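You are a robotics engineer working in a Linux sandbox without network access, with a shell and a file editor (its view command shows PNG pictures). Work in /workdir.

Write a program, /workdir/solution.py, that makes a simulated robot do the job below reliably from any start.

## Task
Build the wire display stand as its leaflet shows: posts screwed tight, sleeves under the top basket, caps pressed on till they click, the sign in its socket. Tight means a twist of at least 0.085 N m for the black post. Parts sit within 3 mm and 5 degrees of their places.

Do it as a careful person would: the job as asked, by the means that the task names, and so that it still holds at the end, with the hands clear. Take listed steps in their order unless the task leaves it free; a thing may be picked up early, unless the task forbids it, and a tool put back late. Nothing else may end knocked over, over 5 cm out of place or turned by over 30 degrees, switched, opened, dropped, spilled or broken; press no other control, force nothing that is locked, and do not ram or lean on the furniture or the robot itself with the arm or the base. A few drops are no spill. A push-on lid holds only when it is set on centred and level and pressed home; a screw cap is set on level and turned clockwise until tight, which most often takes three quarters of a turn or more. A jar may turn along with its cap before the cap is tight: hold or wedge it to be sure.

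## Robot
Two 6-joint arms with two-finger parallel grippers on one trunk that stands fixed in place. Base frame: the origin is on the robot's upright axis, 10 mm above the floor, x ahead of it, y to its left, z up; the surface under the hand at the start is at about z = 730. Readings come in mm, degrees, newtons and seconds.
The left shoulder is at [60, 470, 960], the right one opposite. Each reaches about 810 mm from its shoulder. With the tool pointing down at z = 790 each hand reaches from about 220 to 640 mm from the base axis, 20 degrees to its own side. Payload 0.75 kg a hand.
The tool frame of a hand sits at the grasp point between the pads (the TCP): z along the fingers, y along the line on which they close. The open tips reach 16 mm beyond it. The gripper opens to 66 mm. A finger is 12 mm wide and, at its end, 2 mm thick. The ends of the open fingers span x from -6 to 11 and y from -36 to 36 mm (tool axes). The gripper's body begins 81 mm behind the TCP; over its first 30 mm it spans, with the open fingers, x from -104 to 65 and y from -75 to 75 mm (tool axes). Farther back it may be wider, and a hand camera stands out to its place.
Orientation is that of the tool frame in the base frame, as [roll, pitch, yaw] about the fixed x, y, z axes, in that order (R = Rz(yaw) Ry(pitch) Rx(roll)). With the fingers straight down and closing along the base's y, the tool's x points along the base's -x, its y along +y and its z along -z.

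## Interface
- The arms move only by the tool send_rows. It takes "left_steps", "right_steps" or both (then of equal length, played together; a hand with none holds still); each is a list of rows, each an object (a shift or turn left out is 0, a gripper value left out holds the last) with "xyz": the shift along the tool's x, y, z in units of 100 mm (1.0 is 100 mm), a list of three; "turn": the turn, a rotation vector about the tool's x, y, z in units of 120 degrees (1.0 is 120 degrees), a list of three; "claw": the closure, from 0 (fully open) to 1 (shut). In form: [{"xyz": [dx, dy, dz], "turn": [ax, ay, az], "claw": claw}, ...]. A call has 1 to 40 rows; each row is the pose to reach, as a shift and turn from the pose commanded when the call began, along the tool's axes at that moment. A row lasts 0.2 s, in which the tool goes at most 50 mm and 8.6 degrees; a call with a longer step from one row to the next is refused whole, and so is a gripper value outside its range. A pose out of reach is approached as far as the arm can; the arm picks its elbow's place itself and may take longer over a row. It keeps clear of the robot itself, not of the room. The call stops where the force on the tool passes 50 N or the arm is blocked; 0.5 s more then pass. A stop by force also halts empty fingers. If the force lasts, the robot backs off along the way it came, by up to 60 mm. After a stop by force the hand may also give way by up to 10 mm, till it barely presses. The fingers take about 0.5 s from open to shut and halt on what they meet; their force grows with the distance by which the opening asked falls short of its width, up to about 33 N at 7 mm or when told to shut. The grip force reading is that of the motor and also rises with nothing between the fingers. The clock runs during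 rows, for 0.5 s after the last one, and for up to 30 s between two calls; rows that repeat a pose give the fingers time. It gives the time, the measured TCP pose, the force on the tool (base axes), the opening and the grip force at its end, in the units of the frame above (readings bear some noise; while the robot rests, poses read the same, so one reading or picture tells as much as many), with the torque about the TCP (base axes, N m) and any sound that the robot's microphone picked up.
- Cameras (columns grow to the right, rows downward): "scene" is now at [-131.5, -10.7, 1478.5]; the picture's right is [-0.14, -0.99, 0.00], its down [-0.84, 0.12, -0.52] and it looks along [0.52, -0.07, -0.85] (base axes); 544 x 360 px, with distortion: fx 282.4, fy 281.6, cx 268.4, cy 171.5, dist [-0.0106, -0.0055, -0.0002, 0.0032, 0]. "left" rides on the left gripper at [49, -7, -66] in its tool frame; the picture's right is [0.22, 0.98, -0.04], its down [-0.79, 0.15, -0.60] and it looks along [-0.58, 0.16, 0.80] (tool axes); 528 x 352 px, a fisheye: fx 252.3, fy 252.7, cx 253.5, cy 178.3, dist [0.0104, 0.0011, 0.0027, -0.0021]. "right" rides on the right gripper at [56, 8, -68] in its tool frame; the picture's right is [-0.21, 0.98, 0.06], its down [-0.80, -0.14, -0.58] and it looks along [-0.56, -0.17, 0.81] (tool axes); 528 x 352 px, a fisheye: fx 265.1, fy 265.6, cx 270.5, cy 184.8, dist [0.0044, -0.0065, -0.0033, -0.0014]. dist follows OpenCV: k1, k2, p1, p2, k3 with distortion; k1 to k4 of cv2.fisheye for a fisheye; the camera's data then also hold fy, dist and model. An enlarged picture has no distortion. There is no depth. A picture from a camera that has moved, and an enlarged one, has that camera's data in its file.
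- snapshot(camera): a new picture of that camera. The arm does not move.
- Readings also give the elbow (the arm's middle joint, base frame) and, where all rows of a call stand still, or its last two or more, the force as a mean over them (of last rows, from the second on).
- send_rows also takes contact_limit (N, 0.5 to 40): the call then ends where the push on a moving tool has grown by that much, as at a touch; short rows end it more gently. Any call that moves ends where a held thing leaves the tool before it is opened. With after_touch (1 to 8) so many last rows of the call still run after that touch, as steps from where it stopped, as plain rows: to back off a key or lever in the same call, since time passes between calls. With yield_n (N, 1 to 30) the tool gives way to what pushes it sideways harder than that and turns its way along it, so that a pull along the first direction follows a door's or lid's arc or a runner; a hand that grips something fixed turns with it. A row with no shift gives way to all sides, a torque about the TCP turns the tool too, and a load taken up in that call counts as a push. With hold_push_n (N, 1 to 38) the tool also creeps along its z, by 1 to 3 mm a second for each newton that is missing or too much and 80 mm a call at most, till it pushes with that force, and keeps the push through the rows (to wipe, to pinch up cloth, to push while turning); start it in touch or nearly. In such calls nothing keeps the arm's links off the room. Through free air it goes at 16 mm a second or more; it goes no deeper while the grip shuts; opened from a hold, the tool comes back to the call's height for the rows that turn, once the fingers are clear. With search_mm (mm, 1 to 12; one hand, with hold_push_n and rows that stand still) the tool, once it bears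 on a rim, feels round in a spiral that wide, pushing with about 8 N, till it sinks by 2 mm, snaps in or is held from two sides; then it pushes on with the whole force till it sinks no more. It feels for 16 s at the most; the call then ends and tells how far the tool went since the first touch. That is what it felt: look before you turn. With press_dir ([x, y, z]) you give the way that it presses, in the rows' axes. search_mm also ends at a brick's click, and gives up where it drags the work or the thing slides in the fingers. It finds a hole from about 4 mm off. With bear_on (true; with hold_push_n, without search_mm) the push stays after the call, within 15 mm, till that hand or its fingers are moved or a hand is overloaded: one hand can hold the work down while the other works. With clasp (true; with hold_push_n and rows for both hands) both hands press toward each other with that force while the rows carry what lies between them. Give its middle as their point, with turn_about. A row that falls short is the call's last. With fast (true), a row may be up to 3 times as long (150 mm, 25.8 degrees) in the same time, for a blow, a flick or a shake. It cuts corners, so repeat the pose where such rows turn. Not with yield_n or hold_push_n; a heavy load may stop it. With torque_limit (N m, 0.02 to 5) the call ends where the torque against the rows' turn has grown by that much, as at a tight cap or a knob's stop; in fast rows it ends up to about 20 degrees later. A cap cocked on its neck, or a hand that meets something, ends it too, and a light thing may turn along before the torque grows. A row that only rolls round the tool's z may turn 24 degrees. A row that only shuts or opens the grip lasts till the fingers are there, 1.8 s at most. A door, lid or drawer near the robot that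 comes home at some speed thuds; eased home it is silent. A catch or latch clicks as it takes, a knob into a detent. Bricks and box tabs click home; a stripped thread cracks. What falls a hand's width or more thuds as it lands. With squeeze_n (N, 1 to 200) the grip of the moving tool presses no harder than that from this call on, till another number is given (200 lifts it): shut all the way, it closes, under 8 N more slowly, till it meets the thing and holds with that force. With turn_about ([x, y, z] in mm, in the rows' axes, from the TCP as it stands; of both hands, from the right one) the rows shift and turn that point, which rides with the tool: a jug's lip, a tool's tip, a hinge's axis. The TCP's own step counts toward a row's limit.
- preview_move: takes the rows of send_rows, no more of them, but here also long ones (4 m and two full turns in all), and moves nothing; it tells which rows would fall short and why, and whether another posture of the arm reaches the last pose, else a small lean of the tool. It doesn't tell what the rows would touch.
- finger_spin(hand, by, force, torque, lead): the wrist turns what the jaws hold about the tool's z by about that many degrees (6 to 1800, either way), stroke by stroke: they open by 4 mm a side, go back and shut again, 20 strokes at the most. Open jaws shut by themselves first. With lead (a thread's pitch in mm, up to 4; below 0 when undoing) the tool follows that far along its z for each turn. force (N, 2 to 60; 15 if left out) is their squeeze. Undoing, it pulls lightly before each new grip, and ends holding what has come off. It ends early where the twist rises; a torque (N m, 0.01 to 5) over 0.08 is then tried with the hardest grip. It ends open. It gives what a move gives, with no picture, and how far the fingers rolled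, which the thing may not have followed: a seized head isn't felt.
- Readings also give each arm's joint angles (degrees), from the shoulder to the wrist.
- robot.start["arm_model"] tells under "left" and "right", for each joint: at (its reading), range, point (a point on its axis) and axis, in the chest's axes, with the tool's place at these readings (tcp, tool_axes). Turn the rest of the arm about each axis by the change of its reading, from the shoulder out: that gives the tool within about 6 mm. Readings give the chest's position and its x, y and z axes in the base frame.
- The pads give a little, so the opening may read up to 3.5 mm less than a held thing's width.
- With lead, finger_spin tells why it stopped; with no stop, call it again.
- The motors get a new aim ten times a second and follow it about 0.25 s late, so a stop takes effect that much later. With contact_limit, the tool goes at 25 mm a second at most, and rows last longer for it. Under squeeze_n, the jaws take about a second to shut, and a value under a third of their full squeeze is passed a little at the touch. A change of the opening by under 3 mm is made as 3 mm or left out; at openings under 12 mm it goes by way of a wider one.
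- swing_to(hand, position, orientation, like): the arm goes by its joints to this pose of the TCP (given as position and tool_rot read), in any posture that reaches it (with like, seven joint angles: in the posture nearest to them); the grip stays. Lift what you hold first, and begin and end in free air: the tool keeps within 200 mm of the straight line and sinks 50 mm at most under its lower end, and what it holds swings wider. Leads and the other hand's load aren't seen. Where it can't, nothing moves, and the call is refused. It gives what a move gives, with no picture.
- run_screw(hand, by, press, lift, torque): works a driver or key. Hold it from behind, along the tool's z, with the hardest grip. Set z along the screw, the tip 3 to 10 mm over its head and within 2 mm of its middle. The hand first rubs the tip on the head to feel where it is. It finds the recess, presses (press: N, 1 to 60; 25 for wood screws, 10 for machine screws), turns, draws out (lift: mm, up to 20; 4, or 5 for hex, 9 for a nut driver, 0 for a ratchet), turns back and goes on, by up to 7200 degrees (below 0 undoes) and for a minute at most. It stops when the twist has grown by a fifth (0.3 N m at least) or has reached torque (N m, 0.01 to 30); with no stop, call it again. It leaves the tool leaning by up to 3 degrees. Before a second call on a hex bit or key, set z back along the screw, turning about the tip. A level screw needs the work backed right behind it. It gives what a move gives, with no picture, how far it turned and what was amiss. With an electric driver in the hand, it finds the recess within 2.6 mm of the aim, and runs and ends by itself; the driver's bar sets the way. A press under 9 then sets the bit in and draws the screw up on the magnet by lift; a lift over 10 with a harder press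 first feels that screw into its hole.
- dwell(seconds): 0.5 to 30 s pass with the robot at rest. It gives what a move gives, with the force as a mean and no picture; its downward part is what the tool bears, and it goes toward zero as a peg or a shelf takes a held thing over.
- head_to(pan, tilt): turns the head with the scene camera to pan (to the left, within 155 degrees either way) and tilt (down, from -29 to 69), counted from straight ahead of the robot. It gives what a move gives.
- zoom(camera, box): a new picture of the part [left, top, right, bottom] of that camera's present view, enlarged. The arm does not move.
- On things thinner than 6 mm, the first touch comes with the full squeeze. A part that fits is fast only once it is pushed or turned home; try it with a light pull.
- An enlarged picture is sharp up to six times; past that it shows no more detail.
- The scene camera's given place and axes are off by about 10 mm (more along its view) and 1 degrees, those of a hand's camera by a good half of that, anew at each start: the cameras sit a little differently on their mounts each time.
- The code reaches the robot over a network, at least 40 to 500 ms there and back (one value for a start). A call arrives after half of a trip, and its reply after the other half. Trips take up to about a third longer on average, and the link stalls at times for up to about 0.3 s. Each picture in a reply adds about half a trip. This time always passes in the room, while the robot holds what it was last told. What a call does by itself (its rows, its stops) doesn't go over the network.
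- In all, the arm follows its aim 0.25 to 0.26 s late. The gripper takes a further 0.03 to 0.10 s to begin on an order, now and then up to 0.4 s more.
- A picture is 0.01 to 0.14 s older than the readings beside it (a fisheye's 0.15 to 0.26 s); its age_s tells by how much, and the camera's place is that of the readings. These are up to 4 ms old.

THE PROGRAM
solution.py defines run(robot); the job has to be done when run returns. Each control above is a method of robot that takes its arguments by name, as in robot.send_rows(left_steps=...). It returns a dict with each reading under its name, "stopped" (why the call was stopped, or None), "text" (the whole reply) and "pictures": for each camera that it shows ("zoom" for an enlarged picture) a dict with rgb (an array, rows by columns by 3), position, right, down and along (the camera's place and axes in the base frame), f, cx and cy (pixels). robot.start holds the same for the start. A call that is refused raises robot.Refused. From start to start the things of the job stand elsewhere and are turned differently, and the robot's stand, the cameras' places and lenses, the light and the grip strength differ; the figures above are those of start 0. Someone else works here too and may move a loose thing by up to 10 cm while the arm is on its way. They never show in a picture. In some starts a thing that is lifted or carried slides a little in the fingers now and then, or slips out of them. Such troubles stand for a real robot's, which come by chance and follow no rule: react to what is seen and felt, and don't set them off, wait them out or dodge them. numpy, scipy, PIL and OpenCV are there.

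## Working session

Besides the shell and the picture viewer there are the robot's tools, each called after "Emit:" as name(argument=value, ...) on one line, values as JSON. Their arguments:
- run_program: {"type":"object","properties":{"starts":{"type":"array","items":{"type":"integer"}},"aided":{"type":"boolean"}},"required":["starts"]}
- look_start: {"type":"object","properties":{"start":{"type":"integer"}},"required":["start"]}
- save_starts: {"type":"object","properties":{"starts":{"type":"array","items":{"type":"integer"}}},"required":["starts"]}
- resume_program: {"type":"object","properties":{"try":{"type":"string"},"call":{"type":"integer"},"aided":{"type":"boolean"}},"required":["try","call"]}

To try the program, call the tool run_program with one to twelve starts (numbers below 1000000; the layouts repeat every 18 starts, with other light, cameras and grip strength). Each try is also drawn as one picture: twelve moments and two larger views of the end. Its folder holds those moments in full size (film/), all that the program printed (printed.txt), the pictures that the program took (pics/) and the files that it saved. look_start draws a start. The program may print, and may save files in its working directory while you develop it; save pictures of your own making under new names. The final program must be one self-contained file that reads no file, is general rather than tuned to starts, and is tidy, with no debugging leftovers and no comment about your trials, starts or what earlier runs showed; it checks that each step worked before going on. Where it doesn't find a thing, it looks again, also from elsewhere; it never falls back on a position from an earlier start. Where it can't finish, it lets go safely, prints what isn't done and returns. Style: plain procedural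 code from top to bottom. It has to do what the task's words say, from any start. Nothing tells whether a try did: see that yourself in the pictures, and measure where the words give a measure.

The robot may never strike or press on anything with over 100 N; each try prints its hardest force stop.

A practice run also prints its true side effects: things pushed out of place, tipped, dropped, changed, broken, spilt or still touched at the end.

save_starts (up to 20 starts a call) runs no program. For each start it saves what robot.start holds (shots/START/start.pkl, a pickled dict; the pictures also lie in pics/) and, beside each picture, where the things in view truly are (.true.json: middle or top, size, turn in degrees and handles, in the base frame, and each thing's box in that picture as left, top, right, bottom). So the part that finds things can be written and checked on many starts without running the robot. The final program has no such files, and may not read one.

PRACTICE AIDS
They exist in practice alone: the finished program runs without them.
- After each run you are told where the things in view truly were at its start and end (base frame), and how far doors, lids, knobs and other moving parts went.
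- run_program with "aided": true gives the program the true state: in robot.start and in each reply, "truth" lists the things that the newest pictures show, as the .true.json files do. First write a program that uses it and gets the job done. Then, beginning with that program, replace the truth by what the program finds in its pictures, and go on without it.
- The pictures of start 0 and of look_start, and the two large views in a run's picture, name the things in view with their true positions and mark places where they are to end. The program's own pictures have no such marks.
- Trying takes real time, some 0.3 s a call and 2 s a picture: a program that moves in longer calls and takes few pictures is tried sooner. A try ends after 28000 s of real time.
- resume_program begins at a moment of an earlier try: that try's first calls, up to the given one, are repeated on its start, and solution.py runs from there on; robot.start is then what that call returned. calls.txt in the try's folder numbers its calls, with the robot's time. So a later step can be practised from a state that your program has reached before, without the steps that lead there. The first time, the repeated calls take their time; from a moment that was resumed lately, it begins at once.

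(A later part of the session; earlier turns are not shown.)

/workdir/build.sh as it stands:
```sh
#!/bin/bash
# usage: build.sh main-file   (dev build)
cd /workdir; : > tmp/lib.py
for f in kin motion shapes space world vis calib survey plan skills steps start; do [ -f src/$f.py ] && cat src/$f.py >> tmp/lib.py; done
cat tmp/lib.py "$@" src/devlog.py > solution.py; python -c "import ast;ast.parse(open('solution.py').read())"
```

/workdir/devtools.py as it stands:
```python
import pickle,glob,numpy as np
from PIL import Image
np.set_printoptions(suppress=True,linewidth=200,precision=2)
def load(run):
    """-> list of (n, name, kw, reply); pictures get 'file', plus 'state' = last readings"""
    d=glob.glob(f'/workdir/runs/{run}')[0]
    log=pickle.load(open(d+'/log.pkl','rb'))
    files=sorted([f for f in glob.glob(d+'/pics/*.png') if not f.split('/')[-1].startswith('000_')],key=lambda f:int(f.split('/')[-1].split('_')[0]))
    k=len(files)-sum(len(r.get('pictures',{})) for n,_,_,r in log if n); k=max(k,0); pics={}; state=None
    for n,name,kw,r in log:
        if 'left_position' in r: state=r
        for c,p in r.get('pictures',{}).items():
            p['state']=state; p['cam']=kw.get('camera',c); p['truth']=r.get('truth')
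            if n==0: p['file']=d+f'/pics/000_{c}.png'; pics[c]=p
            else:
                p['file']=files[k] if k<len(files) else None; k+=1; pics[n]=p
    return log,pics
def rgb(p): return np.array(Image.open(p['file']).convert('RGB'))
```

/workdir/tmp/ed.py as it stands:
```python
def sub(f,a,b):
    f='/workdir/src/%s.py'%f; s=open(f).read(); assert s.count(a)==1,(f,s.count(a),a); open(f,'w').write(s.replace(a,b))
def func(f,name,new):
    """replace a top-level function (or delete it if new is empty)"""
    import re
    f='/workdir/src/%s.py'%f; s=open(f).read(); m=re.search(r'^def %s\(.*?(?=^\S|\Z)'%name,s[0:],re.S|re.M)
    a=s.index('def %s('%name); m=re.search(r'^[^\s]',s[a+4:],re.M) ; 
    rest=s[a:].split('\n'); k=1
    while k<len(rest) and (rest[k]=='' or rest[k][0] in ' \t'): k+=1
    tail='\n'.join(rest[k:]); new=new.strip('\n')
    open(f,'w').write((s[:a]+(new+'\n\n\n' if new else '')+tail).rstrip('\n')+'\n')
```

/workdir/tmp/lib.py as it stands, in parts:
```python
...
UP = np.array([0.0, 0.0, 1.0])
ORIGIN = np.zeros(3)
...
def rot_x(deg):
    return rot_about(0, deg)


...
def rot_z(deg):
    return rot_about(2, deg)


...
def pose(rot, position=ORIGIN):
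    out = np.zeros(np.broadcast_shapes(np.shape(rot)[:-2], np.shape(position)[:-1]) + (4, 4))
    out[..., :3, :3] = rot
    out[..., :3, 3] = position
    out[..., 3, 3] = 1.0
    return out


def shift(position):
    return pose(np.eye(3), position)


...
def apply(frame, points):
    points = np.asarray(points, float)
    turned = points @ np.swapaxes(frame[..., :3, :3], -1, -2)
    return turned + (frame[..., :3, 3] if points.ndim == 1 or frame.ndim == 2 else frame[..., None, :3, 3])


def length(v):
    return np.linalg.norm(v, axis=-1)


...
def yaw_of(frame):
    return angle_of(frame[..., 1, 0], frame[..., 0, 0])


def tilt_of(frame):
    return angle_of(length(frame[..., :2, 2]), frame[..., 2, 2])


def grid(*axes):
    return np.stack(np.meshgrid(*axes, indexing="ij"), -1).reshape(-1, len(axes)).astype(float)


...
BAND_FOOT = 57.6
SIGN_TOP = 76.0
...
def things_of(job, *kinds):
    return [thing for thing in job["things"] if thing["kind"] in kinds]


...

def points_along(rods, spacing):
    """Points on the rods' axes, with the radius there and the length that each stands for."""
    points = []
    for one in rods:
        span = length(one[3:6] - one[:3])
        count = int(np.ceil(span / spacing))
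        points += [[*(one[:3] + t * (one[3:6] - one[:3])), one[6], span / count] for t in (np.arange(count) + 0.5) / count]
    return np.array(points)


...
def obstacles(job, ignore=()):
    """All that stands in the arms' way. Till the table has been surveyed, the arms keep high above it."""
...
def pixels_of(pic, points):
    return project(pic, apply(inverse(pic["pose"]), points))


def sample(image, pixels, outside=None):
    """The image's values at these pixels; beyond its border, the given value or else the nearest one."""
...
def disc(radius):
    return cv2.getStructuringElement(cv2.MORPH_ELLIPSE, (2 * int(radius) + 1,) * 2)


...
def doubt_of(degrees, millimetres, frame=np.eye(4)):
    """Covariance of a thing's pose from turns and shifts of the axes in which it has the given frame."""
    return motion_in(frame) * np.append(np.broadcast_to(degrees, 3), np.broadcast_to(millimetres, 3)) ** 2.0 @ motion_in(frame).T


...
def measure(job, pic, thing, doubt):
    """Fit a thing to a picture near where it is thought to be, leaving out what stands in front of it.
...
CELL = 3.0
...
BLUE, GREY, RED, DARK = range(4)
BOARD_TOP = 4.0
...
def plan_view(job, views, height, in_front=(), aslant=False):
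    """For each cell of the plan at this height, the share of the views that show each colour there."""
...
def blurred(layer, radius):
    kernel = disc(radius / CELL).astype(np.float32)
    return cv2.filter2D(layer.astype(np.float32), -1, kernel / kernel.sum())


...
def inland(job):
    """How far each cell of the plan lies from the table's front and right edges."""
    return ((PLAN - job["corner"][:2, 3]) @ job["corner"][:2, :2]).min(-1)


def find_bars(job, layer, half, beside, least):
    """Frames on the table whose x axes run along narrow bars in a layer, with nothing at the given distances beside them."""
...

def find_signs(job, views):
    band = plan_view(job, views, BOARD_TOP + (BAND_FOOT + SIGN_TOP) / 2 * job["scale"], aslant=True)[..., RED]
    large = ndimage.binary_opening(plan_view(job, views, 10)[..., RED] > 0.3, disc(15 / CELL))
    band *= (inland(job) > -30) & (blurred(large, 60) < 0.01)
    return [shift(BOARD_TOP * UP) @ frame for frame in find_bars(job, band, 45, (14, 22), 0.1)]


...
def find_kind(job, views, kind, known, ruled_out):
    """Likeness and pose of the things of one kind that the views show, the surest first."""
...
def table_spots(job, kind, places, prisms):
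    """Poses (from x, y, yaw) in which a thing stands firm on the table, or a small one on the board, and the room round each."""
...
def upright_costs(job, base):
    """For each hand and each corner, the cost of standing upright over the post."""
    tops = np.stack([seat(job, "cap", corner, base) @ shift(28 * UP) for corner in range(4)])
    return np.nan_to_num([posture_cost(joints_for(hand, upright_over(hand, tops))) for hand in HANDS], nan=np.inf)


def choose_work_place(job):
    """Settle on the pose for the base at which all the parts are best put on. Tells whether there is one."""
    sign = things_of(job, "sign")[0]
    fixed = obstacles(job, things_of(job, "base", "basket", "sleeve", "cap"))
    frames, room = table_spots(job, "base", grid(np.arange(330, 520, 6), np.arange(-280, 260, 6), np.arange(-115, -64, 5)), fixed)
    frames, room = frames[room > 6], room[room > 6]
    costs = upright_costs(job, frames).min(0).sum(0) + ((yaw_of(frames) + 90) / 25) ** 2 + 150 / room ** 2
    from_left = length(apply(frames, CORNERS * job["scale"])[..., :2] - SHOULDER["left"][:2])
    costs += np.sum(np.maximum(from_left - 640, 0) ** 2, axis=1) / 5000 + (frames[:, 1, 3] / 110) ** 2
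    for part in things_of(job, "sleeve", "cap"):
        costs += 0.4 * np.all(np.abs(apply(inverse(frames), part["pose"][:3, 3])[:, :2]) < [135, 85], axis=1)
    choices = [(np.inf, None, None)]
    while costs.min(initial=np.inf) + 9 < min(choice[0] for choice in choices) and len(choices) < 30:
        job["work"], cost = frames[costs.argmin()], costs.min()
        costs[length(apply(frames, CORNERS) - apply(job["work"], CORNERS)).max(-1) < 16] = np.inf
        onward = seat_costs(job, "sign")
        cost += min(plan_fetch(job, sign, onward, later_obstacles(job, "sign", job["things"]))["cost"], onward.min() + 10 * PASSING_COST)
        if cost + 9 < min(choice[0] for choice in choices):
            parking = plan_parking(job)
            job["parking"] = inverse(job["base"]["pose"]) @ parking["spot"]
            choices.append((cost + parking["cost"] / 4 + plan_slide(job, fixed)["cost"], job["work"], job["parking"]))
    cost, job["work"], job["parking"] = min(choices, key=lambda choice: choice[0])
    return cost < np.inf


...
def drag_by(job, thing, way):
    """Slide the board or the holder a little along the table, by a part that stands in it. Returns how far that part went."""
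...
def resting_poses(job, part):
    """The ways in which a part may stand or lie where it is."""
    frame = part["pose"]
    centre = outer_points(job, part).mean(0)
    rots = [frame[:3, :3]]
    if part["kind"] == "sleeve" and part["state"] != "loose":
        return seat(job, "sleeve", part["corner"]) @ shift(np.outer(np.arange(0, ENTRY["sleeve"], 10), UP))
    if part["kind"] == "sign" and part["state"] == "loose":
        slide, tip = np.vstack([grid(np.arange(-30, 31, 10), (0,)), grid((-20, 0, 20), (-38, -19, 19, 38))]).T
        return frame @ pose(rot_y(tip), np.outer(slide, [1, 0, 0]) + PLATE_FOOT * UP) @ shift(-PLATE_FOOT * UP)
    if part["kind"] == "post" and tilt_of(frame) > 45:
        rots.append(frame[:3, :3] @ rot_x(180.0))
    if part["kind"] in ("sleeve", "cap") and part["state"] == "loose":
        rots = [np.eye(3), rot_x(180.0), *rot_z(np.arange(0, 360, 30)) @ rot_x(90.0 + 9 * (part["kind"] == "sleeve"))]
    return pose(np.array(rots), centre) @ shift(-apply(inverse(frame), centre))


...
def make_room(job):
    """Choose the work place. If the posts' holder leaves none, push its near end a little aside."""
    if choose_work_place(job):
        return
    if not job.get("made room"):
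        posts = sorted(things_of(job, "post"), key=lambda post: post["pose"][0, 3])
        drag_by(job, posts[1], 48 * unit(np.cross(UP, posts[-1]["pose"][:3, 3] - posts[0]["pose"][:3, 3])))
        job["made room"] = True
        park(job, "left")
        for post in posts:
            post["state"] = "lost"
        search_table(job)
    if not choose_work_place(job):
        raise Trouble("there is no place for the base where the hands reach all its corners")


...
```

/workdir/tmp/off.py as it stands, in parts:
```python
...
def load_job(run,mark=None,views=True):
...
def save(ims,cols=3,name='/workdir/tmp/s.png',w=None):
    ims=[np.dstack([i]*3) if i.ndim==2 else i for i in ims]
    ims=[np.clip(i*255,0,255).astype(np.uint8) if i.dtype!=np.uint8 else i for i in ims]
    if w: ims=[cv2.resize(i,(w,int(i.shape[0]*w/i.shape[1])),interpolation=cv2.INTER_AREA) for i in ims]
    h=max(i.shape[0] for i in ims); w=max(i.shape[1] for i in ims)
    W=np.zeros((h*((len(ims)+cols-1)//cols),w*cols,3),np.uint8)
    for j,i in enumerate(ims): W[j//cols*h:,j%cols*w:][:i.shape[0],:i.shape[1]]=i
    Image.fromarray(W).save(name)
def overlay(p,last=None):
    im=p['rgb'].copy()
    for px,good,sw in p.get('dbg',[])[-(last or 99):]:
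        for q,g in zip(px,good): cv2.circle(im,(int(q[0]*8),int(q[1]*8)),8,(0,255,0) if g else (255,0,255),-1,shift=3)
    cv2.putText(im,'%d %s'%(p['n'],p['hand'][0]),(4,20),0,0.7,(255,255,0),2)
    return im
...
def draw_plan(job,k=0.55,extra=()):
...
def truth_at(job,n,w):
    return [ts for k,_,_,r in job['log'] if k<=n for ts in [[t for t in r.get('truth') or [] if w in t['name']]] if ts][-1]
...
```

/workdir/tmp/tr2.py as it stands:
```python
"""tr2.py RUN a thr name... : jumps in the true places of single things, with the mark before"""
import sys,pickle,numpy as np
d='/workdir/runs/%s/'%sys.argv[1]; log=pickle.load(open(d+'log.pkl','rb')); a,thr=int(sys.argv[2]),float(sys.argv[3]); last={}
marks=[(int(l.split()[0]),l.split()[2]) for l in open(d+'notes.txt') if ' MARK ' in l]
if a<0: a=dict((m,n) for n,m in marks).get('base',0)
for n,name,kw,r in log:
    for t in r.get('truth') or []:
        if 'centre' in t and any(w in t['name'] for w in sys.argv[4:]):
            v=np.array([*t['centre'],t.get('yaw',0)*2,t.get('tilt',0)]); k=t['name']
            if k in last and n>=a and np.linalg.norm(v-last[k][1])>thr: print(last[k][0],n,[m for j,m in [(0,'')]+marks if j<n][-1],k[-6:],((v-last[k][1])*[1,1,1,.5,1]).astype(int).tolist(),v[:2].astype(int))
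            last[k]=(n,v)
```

```bash
cd /workdir/tmp && grep -v '  fit' ../runs/049_start170/notes.txt | sed -n '1,60p' | cut -c1-200 | tail -32; python tr2.py 049_start170 0 2 holder post | tail -20; cat > v1.py <<'EOF'
from off import *
ims=[]
for r in ('049_start170','048_start152*','04?_start116','04?_start134','04?_start98'):
    try:
        job=load_job(r,'survey',False)
    except Exception as e:
        print(r,e); continue
    job.setdefault('board shift',ORIGIN)
    ims.append(draw_plan(job,0.6)); print(r,job['scale'],job['table'],[p['pose'][:2,3] for p in things_of(job,'post')], job['board']['pose'][:2,3], job['board']['boxes'][0][1])
save(ims,2)
EOF
python v1.py
```

```text
177 close in post [ 0.33 -0.48 -1.32]
178 grip left post 13.70 [-0.26 -0.    1.37]
238 found sign [0.44, 0.18, 0.16, 0.14, 0.13] [0.95 0.88 0.   0.   0.   0.  ]
238 found post [0.77, 0.68, 0.58, 0.51, 0.27, 0.66, 0.49, 0.45, 0.36, 0.35] [0.67 0.65 0.66 0.62 0.37 0.44 0.37 0.28 0.24 0.47]
238 found sleeve [0.75, 0.71, 0.62, 0.6, 0.59, 0.54] [0.96 0.94 0.9  0.91 0.79 0.76 0.9  0.09 0.34 0.94]
238 found cap [0.95, 0.91, 0.87, 0.84, 0.31, 0.29, 0.26, 0.26] [0.88 0.83 0.82 0.83 0.9  0.83 0.84 0.82 0.31 0.17 0.06 0.33]
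238 fixture moved (array([ 30.28, 107.73]), 33.0) [  5.78  34.88   0.     0.     0.   -14.71]
246 identify post [0.7] [600.18  76.6  746.37] 0.50
254 identify post [0.66] [553.21 102.52 745.86] 0.18
262 identify post [0.65] [508.31 128.19 746.65] 0.28
269 identify post [0.8] [461.49 152.97 747.01] 0.48
269 TROUBLE make_room <run_path>.Trouble: there is no place for the base where the hands reach all its corners
275 shelf base 0.89 [-0.97 -0.14 -0.3  -0.11 -0.05 -0.01]
280 shelf basket 0.91 [-0.4   0.77 -0.37 -0.06 -0.13  0.04]
292 identify post [0.68] [461.76 153.24 746.22] 0.38
292 TROUBLE make_room <run_path>.Trouble: there is no place for the base where the hands reach all its corners
299 shelf base 0.90 [ 0.62  0.52  0.27 -0.   -0.07  0.06]
304 shelf basket 0.92 [ 0.15  0.03  0.18 -0.02 -0.04  0.03]
315 identify post [0.71] [460.73 152.73 746.29] 0.06
315 TROUBLE make_room <run_path>.Trouble: there is no place for the base where the hands reach all its corners
321 shelf base 0.89 [ 0.12  0.16 -0.11  0.01  0.03  0.  ]
326 shelf basket 0.92 [-0.18 -0.7  -0.07 -0.04 -0.01 -0.04]
336 identify post [0.71] [461.34 152.72 746.85] 0.06
336 TROUBLE make_room <run_path>.Trouble: there is no place for the base where the hands reach all its corners
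343 shelf base 0.93 [ 0.12  0.5   0.56 -0.02 -0.04  0.1 ]
348 shelf basket 0.94 [ 0.1  -0.06  0.54  0.06  0.09 -0.1 ]
358 identify post [0.71] [461.04 152.9  746.31] 0.15
358 TROUBLE make_room <run_path>.Trouble: there is no place for the base where the hands reach all its corners
364 shelf base 0.91 [-0.04 -0.27  0.11  0.04  0.01 -0.02]
370 shelf basket 0.90 [-0.38 -0.06 -0.76  0.04 -0.02  0.1 ]
381 identify post [0.7] [461.31 153.2  745.8 ] 0.27
381 TROUBLE make_room <run_path>.Trouble: there is no place for the base where the hands reach all its corners
049_start170 0.9535274577503368 742.1362132726506 [array([547.81,  73.37]), array([446.68,  98.2 ]), array([597.6,  60.8]), array([497.5 ,  86.35])] [ 480.2  -309.89] [ 53.43 106.57]
048_start152* list index out of range
04?_start116 0.9546941430523043 741.5393170934623 [array([549.98,  73.46]), array([448.06,  99.15]), array([599.35,  61.76]), array([498.45,  86.71])] [ 481.42 -309.25] [ 55.31 107.57]
04?_start134 0.9529735557422867 741.593240582886 [array([548.13,  73.74]), array([446.97,  97.92]), array([498.41,  85.62]), array([598.74,  61.37])] [ 480.61 -312.15] [ 56.25 107.42]
04?_start98 0.9538850416688862 741.7736468403929 [array([446.17,  99.11]), array([546.67,  73.76]), array([497.37,  86.15]), array([597.38,  61.84])] [ 481.06 -310.12] [ 54.89 106.78]Traceback (most recent call last):
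  File "/workdir/tmp/tr2.py", line 10, in <module>
    if k in last and n>=a and np.linalg.norm(v-last[k][1])>thr: print(last[k][0],n,[m for j,m in [(0,'')]+marks if j<n][-1],k[-6:],((v-last[k][1])*[1,1,1,.5,1]).astype(int).tolist(),v[:2].astype(int))
                                                                                   ~~~~~~~~~~~~~~~~~~~~~~~~~~~~~~~~~~~~^^^^
IndexError: list index out of range
```

View /workdir/tmp/s.png

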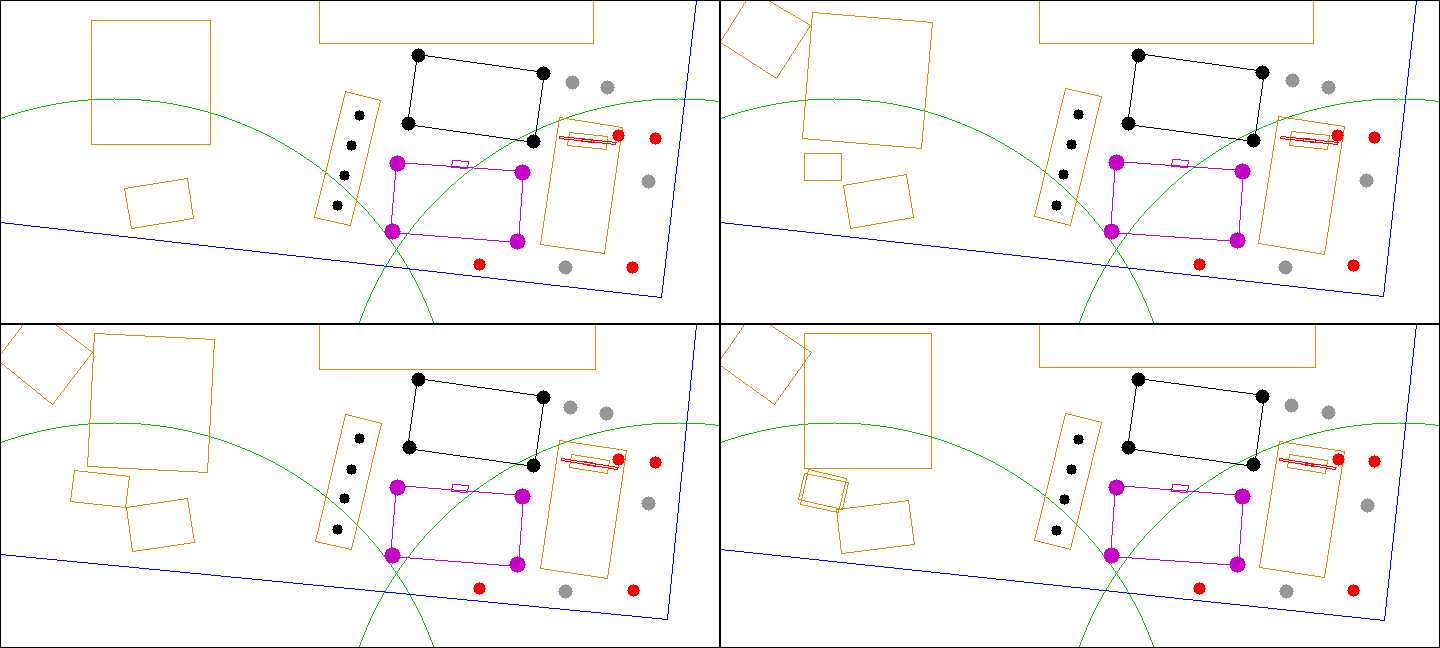

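```bash
cd /workdir/tmp && cat > v1.py <<'EOF'
from off import *
job=load_job('049_start170','check',False); job['verbose']=0
posts=sorted(things_of(job,'post'),key=lambda p:-p['pose'][0,3])
for p,xy in zip(posts,[(600.18,76.6),(553.21,102.52),(508.31,128.19),(461.49,152.97)]): p['pose'][:2,3]=xy
f=[f for f in job['fixtures'] if f['boxes'][0][2]==33][0]
f['pose']=shift([5.78,34.88,0])@f['pose']@pose(rot_z(-14.71))
fixed = obstacles(job, things_of(job, "base", "basket", "sleeve", "cap"))
frames, room = table_spots(job, "base", grid(np.arange(330, 520, 6), np.arange(-280, 260, 6), np.arange(-115, -64, 5)), fixed)
for lim in (6,4,2,0):
    fr=frames[room>lim]; c=upright_costs(job,fr).min(0).sum(0)
    print(lim,len(fr),np.isfinite(c).sum(),c.min())
fr=frames[room>0]; r=room[room>0]; c=upright_costs(job,fr).min(0).sum(0)
for k in np.argsort(c+150/r**2)[:10]: print(fr[k,:2,3],yaw_of(fr[k]),r[k],c[k])
t=time.time(); print(choose_work_place(job),time.time()-t)
ims=[draw_plan(job,0.7,[('base',job['work'] if job['work'] is not None else fr[np.argmin(c+150/r**2)],(0,160,0))])]
for r in ('04?_start116','04?_start134','04?_start98','04?_start152'):
    j=load_job(r,'place',False); print(r,j['work'][:2,3],yaw_of(j['work']),upright_costs(j,j['work']).min(0),[p['pose'][:2,3] for p in things_of(j,'post')], j['corner'][:2,3],yaw_of(j['corner']))
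    ims.append(draw_plan(j,0.7,[('base',j['work'],(0,160,0))]))
print(job['corner'][:2,3],yaw_of(job['corner']))
save(ims[:4],2)
EOF
python v1.py
```

```text
6 2240 0 inf
4 2429 1 1.887653696584778
2 2609 3 1.2245541193016196
0 2804 8 0.5419580985601282
[432. -22.] -85.0 5.268287658691406 1.887653696584778
[414. -10.] -95.0 3.3508262634277344 1.2245541193016196
[420. -22.] -90.0 2.667857801210218 1.7462242514354687
[420. -16.] -90.0 1.9886385186027695 0.9507068466842029
[426. -28.] -85.0 1.0516372398476648 1.4557491077184377
[426. -22.] -85.0 0.3724179572402164 0.948465991110882
[432. -34.] -80.0 0.02123845281876413 1.8549642127875945
[420. -10.] -90.0 0.008331298828125 0.5419580985601282
[516. -70.] -105.00000000000001 11.195743560791016 inf
[516. -70.] -100.0 8.91064453125 inf
False 0.7384641170501709
04?_start116 [432. -22.] -85.0 [0.42 1.42 0.   0.  ] [array([599.88,  76.14]), array([554.06, 102.57]), array([461.98, 153.58]), array([508.52, 128.53])] [ 296.21 -445.16] -6.25
04?_start134 [432. -22.] -85.0 [0.42 1.41 0.   0.  ] [array([598.52,  77.76]), array([461.05, 155.3 ]), array([553.11, 103.92]), array([506.68, 130.5 ])] [ 297.6  -452.04] -5.5
04?_start98 [ 420. -256.] -115.0 [0. 0. 0. 0.] [array([446.17,  99.11]), array([546.67,  73.76]), array([497.37,  86.15]), array([597.38,  61.84])] [ 296.66 -447.47] -6.000000000000001
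04?_start152 [432. -22.] -85.0 [0.45 1.49 0.   0.  ] [array([598.18,  76.83]), array([508.62, 133.14]), array([463.52, 158.52]), array([553.75, 104.32])] [ 295.79 -449.99] -5.75
[ 294.15 -443.01] -6.5
```

View /workdir/tmp/s.png

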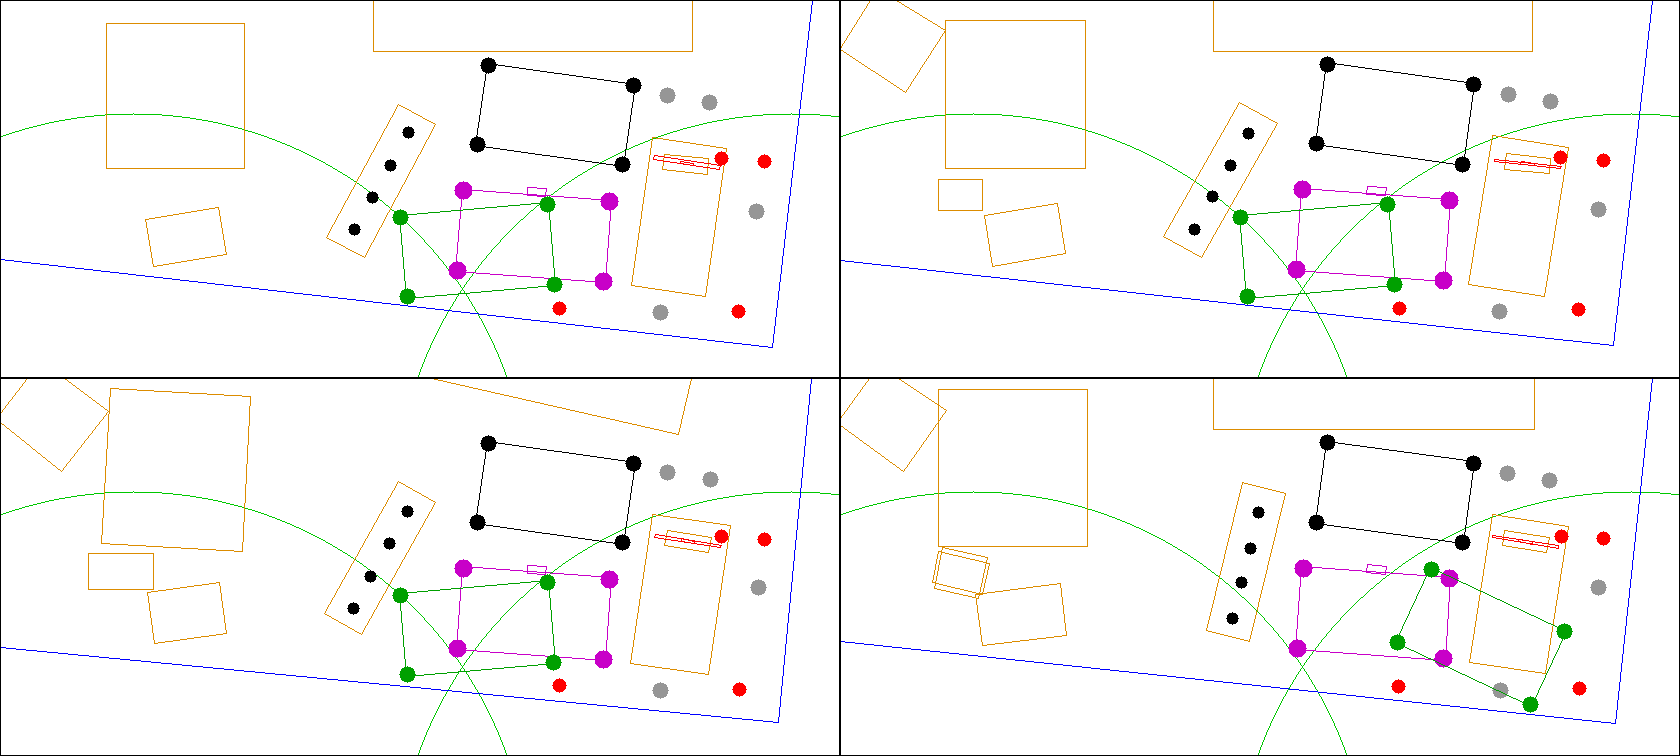

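```bash
cd /workdir/tmp && cat > e2.py <<'EOF'
from ed import *
sub('plan','def choose_work_place(job):','def choose_work_place(job, least_room):')
sub('plan','frames, room = frames[room > 6], room[room > 6]','frames, room = frames[room > least_room], room[room > least_room]')
sub('steps','    if choose_work_place(job):','    if choose_work_place(job, 6.0):')
sub('steps','    if not choose_work_place(job):','    if not choose_work_place(job, 2.5):')
sub('steps','drag_by(job, posts[1], 48 *','drag_by(job, posts[1], 53 *')
func('survey','find_signs','''def find_bands(job, views, height):
    """Frames on the table under what may be the sign's red band at this height."""
    band = plan_view(job, views, height, aslant=height > 30)[..., RED]
    large = ndimage.binary_opening(plan_view(job, views, 10)[..., RED] > 0.3, disc(15 / CELL))
    return find_bars(job, band * (inland(job) > -30) * (blurred(large, 60) < 0.01), 45, (14, 22), 0.1)


def find_signs(job, views):
    middle = (BAND_FOOT + SIGN_TOP) / 2 * job["scale"]
    frames = [shift(BOARD_TOP * UP) @ frame for frame in find_bands(job, views, BOARD_TOP + middle)]
    for frame in find_bands(job, views, 7)[:2] if job["begun"] else ():
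        frames += [frame @ pose(rot_x(tilt), 5 * UP) @ shift(-middle * UP) for tilt in (-110.0, -90.0, 90.0, 110.0)]
    return frames
''')
sub('steps','''    if part["kind"] == "sign" and part["state"] == "loose":
''','''    if is_fallen_sign(part):
        return frame @ pose(rot_x(np.arange(-20, 21, 10)), SIGN_TOP * UP) @ shift(-SIGN_TOP * UP)
    if part["kind"] == "sign" and part["state"] == "loose":
''')
sub('shapes','''def points_along(''','''def is_fallen_sign(thing):
    return thing["kind"] == "sign" and abs(thing["pose"][2, 1]) > 0.7


def points_along(''')
EOF
python e2.py; cd .. && ./build.sh && cd tmp && grep -v '  fit' ../runs/049_start169/notes.txt | tail -32 | cut -c1-180; cat u5.py
```

```text
1803 found sign [0.13] [0.18]
1803 TROUBLE recover > search_table <run_path>.Trouble: the sign is nowhere to be seen
1809 shelf base 0.63 [0.09 0.43 0.31 0.27 0.26 0.06]
1870 found sign [0.46, 0.17] [0.14 0.  ]
1870 fixture moved (array([ 85.08, 204.86]), 120) [-54.34   0.87   0.     0.     0.   161.9 ]
1870 found sign [0.46, 0.17] [0.14 0.  ]
1930 found sign [0.29, 0.25, 0.19, 0.14] [0.13 0.   0.   0.1 ]
1930 found sign [0.29, 0.25, 0.19, 0.14] [0.13 0.   0.   0.1 ]
1983 found sign [0.1] [0.]
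1983 found sign [0.1] [0.]
1983 TROUBLE recover > search_table <run_path>.Trouble: the sign is nowhere to be seen
1989 shelf base 0.67 [ 0.5  -0.45  0.4   0.13 -0.08 -0.06]
2050 found sign [0.39, 0.12, 0.12] [0.12 0.   0.  ]
2050 found sign [0.39, 0.12, 0.12] [0.12 0.   0.  ]
2112 found sign [0.19, 0.14, 0.11, 0.1] [0.19 0.   0.   0.  ]
2121 identify sign [0.02 0.02 0.02 0.02 0.02 0.02 0.02 0.02 0.02 0.02 0.02 0.02 0.02 0.02 0.02 0.02 0.02 0.02 0.02] [ 562.27 -121.51  749.19] 6.32
2121 found sign [0.19, 0.14, 0.11, 0.1] [0.19 0.   0.   0.  ]
2178 found sign [0.14, 0.14, 0.11] [0.57 0.   0.  ]
2187 identify sign [0.02 0.14 0.02 0.02 0.02 0.02 0.02 0.02 0.02 0.02 0.02 0.02 0.02 0.02 0.02 0.02 0.02 0.02 0.02] [ 572.52 -105.25  750.21] 16.02
2187 found sign [0.14, 0.14, 0.11] [0.57 0.   0.  ]
2187 TROUBLE recover > search_table <run_path>.Trouble: the sign is nowhere to be seen
2193 shelf base 0.84 [ 0.   -0.13  0.35 -0.01 -0.33  0.05]
2248 found sign [0.17, 0.11, 0.11] [0.34 0.   0.  ]
2248 fixture moved (array([ 85.08, 204.86]), 120) [53.63 -1.62  0.    0.    0.   17.4 ]
2259 identify sign [0.19 0.18 0.21 0.37 0.37 0.4  0.4  0.02 0.02 0.17 0.02 0.02 0.17 0.28 0.02 0.02 0.32 0.32 0.02] [ 582.17 -159.3   747.64] 18.30
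2259 found sign [0.17, 0.11, 0.11] [0.34 0.   0.  ]
2318 found sign [0.2] [0.45]
2318 fixture moved (array([ 85.08, 204.86]), 120) [-53.63   1.62   0.     0.     0.   162.6 ]
2318 found sign [0.2] [0.45]
2376 found sign [0.2, 0.19] [0.1 0. ]
2376 found sign [0.2, 0.19] [0.1 0. ]
2376 TROUBLE recover > search_table <run_path>.Trouble: the sign is nowhere to be seen
from off import *
def test(run,mark,n,moves):
    job=load_job(run,mark,False); state_at(job,n)
    ks=sorted(k for k in job['ex']['pics'] if k<=n)[-2:]
    sign=things_of(job,'sign')[0]; home=sign['pose']
    print(run,ks,{k:v for k,v in truth_at(job,n,'price sign')[0].items() if k in('centre','turn_deg','tilt')})
    lib.nearer_hand=lambda j,t:'right'; lib.set_grip=lambda *a:0; lib.face=lambda *a,**k:ORIGIN
    for m in moves:
        pics=[job['pic'](k) for k in ks]; it=iter(pics); lib.take_picture=lambda *a:next(it)
        sign.update(pose=m(home),state='loose'); t=time.time()
        identify(job,sign); print('  ->',sign['state'],sign['pose'][:3,3],'%.1f %.1f'%(tilt_of(sign['pose']),yaw_of(sign['pose'])),'%.1fs'%(time.time()-t))
    return [overlay(p,1) for p in pics]
_n=lib.note; lib.note=lambda job,*a: _n(job,*a) if a[0]!='  fit' else None
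ims=test('047_start160','cap2',1411,[lambda h:h, lambda h:h@shift([20,0,0]), lambda h:h@shift([-20,0,0])])
ims+=test('047_start158','park',232,[lambda h:shift([-42,-4,0])@h@shift([s,3,0]) for s in (0,)]+[lambda h:shift([-42,-4,0])@h@shift([24,-3,0])])
save(ims,4,w=380)
```

```bash
cd /workdir/tmp && cat > v2.py <<'EOF'
from off import *
job=load_job('049_start169','cap2',False)
ks=[k for k,p in job['ex']['pics'].items() if p.get('model')=='fisheye' and k>job['n']]
print(job['n'],len(ks)); print(truth_at(job,1800,'price sign'), job['table'])
sign=things_of(job,'sign')[0]; print(sign['pose'][:3,3],yaw_of(sign['pose'])); sign['state']='lost'
ims=[]
for g in range(0,14*5,14):
    views=[job['pic'](k) for k in ks[g:g+14]]; t=time.time()
    found=find_kind(job,views,'sign',[],[])
    for s,f in found[:2]: print('   ',round(s,2),f[:3,3],apply(f,38*UP*job['scale']),'%.0f %.0f'%(tilt_of(f),yaw_of(f)),'%.0fs'%(time.time()-t))
    mid=apply(found[0][1],40*UP)
    v=min(views,key=lambda p:length(p['pose'][:3,3]-mid)+4.0 * sample(p["hidden"], pixels_of(p, mid), 255)); v['dbg']=[]
    measure(job,v,dict(sign,pose=found[0][1],state='loose'),doubt_of(2,(3,3,1.5))); ims.append(overlay(v,1))
save(ims[:4],2,w=700)
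EOF
python v2.py
```

```text
1409 210
[{'name': 'price sign', 'centre': [574.0, -151.0, 760.0], 'size': [94.0, 4.0, 72.0], 'yaw': -85.0, 'tilt': 110, 'foot_top_z': [746.0, 774.0]}] 746.9664013981803
[ 539.21 -148.63  750.15] -82.09655218387375
found sign [0.19, 0.16, 0.14, 0.1, 0.92] [0.1  0.   0.   0.14 0.87 0.36 0.25 0.19]
    0.87 [ 544.13 -148.37  773.25] [ 577.64 -146.61  761.04] 110 -87 3s
    0.25 [ 665.98 -140.35  752.33] [ 630.31 -142.22  752.33] 90 -87 3s
found sign [0.13, 0.13, 0.12, 0.11, 0.1, 0.86] [0.13 0.13 0.   0.   0.   0.93 0.38 0.31 0.39]
    0.93 [ 544.58 -149.96  771.65] [ 577.96 -146.45  759.44] 110 -84 3s
    0.39 [ 664.01 -139.45  773.54] [ 630.63 -142.96  761.33] 110 -84 3s
found sign [0.36, 0.21, 0.18, 0.18, 0.11, 0.86, 0.1] [0.08 0.   0.   0.1  0.   0.91 0.43 0.37 0.41 0.   0.   0.   0.  ]
    0.91 [ 543.69 -148.48  771.49] [ 577.07 -144.97  759.28] 110 -84 4s
    0.41 [ 662.68 -137.39  774.14] [ 629.3  -140.9   761.93] 110 -84 4s
found sign [0.18, 0.17, 0.13, 0.11, 0.11, 0.93] [0.   0.15 0.   0.   0.12 0.85 0.27 0.22 0.21]
    0.85 [ 544.06 -148.56  773.41] [ 577.58 -146.81  761.19] 110 -87 3s
    0.15 [ 565.6  -146.57  751.22] [ 565.6  -146.57  786.94] 0 -75 3s
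found sign [0.23, 0.21, 0.12, 0.83] [0.   0.   0.   0.91 0.48 0.37 0.42]
    0.91 [ 543.48 -148.7   772.01] [ 576.86 -145.19  759.79] 110 -84 2s
    0.42 [ 662.6  -139.22  774.48] [ 629.22 -142.73  762.27] 110 -84 2s
```

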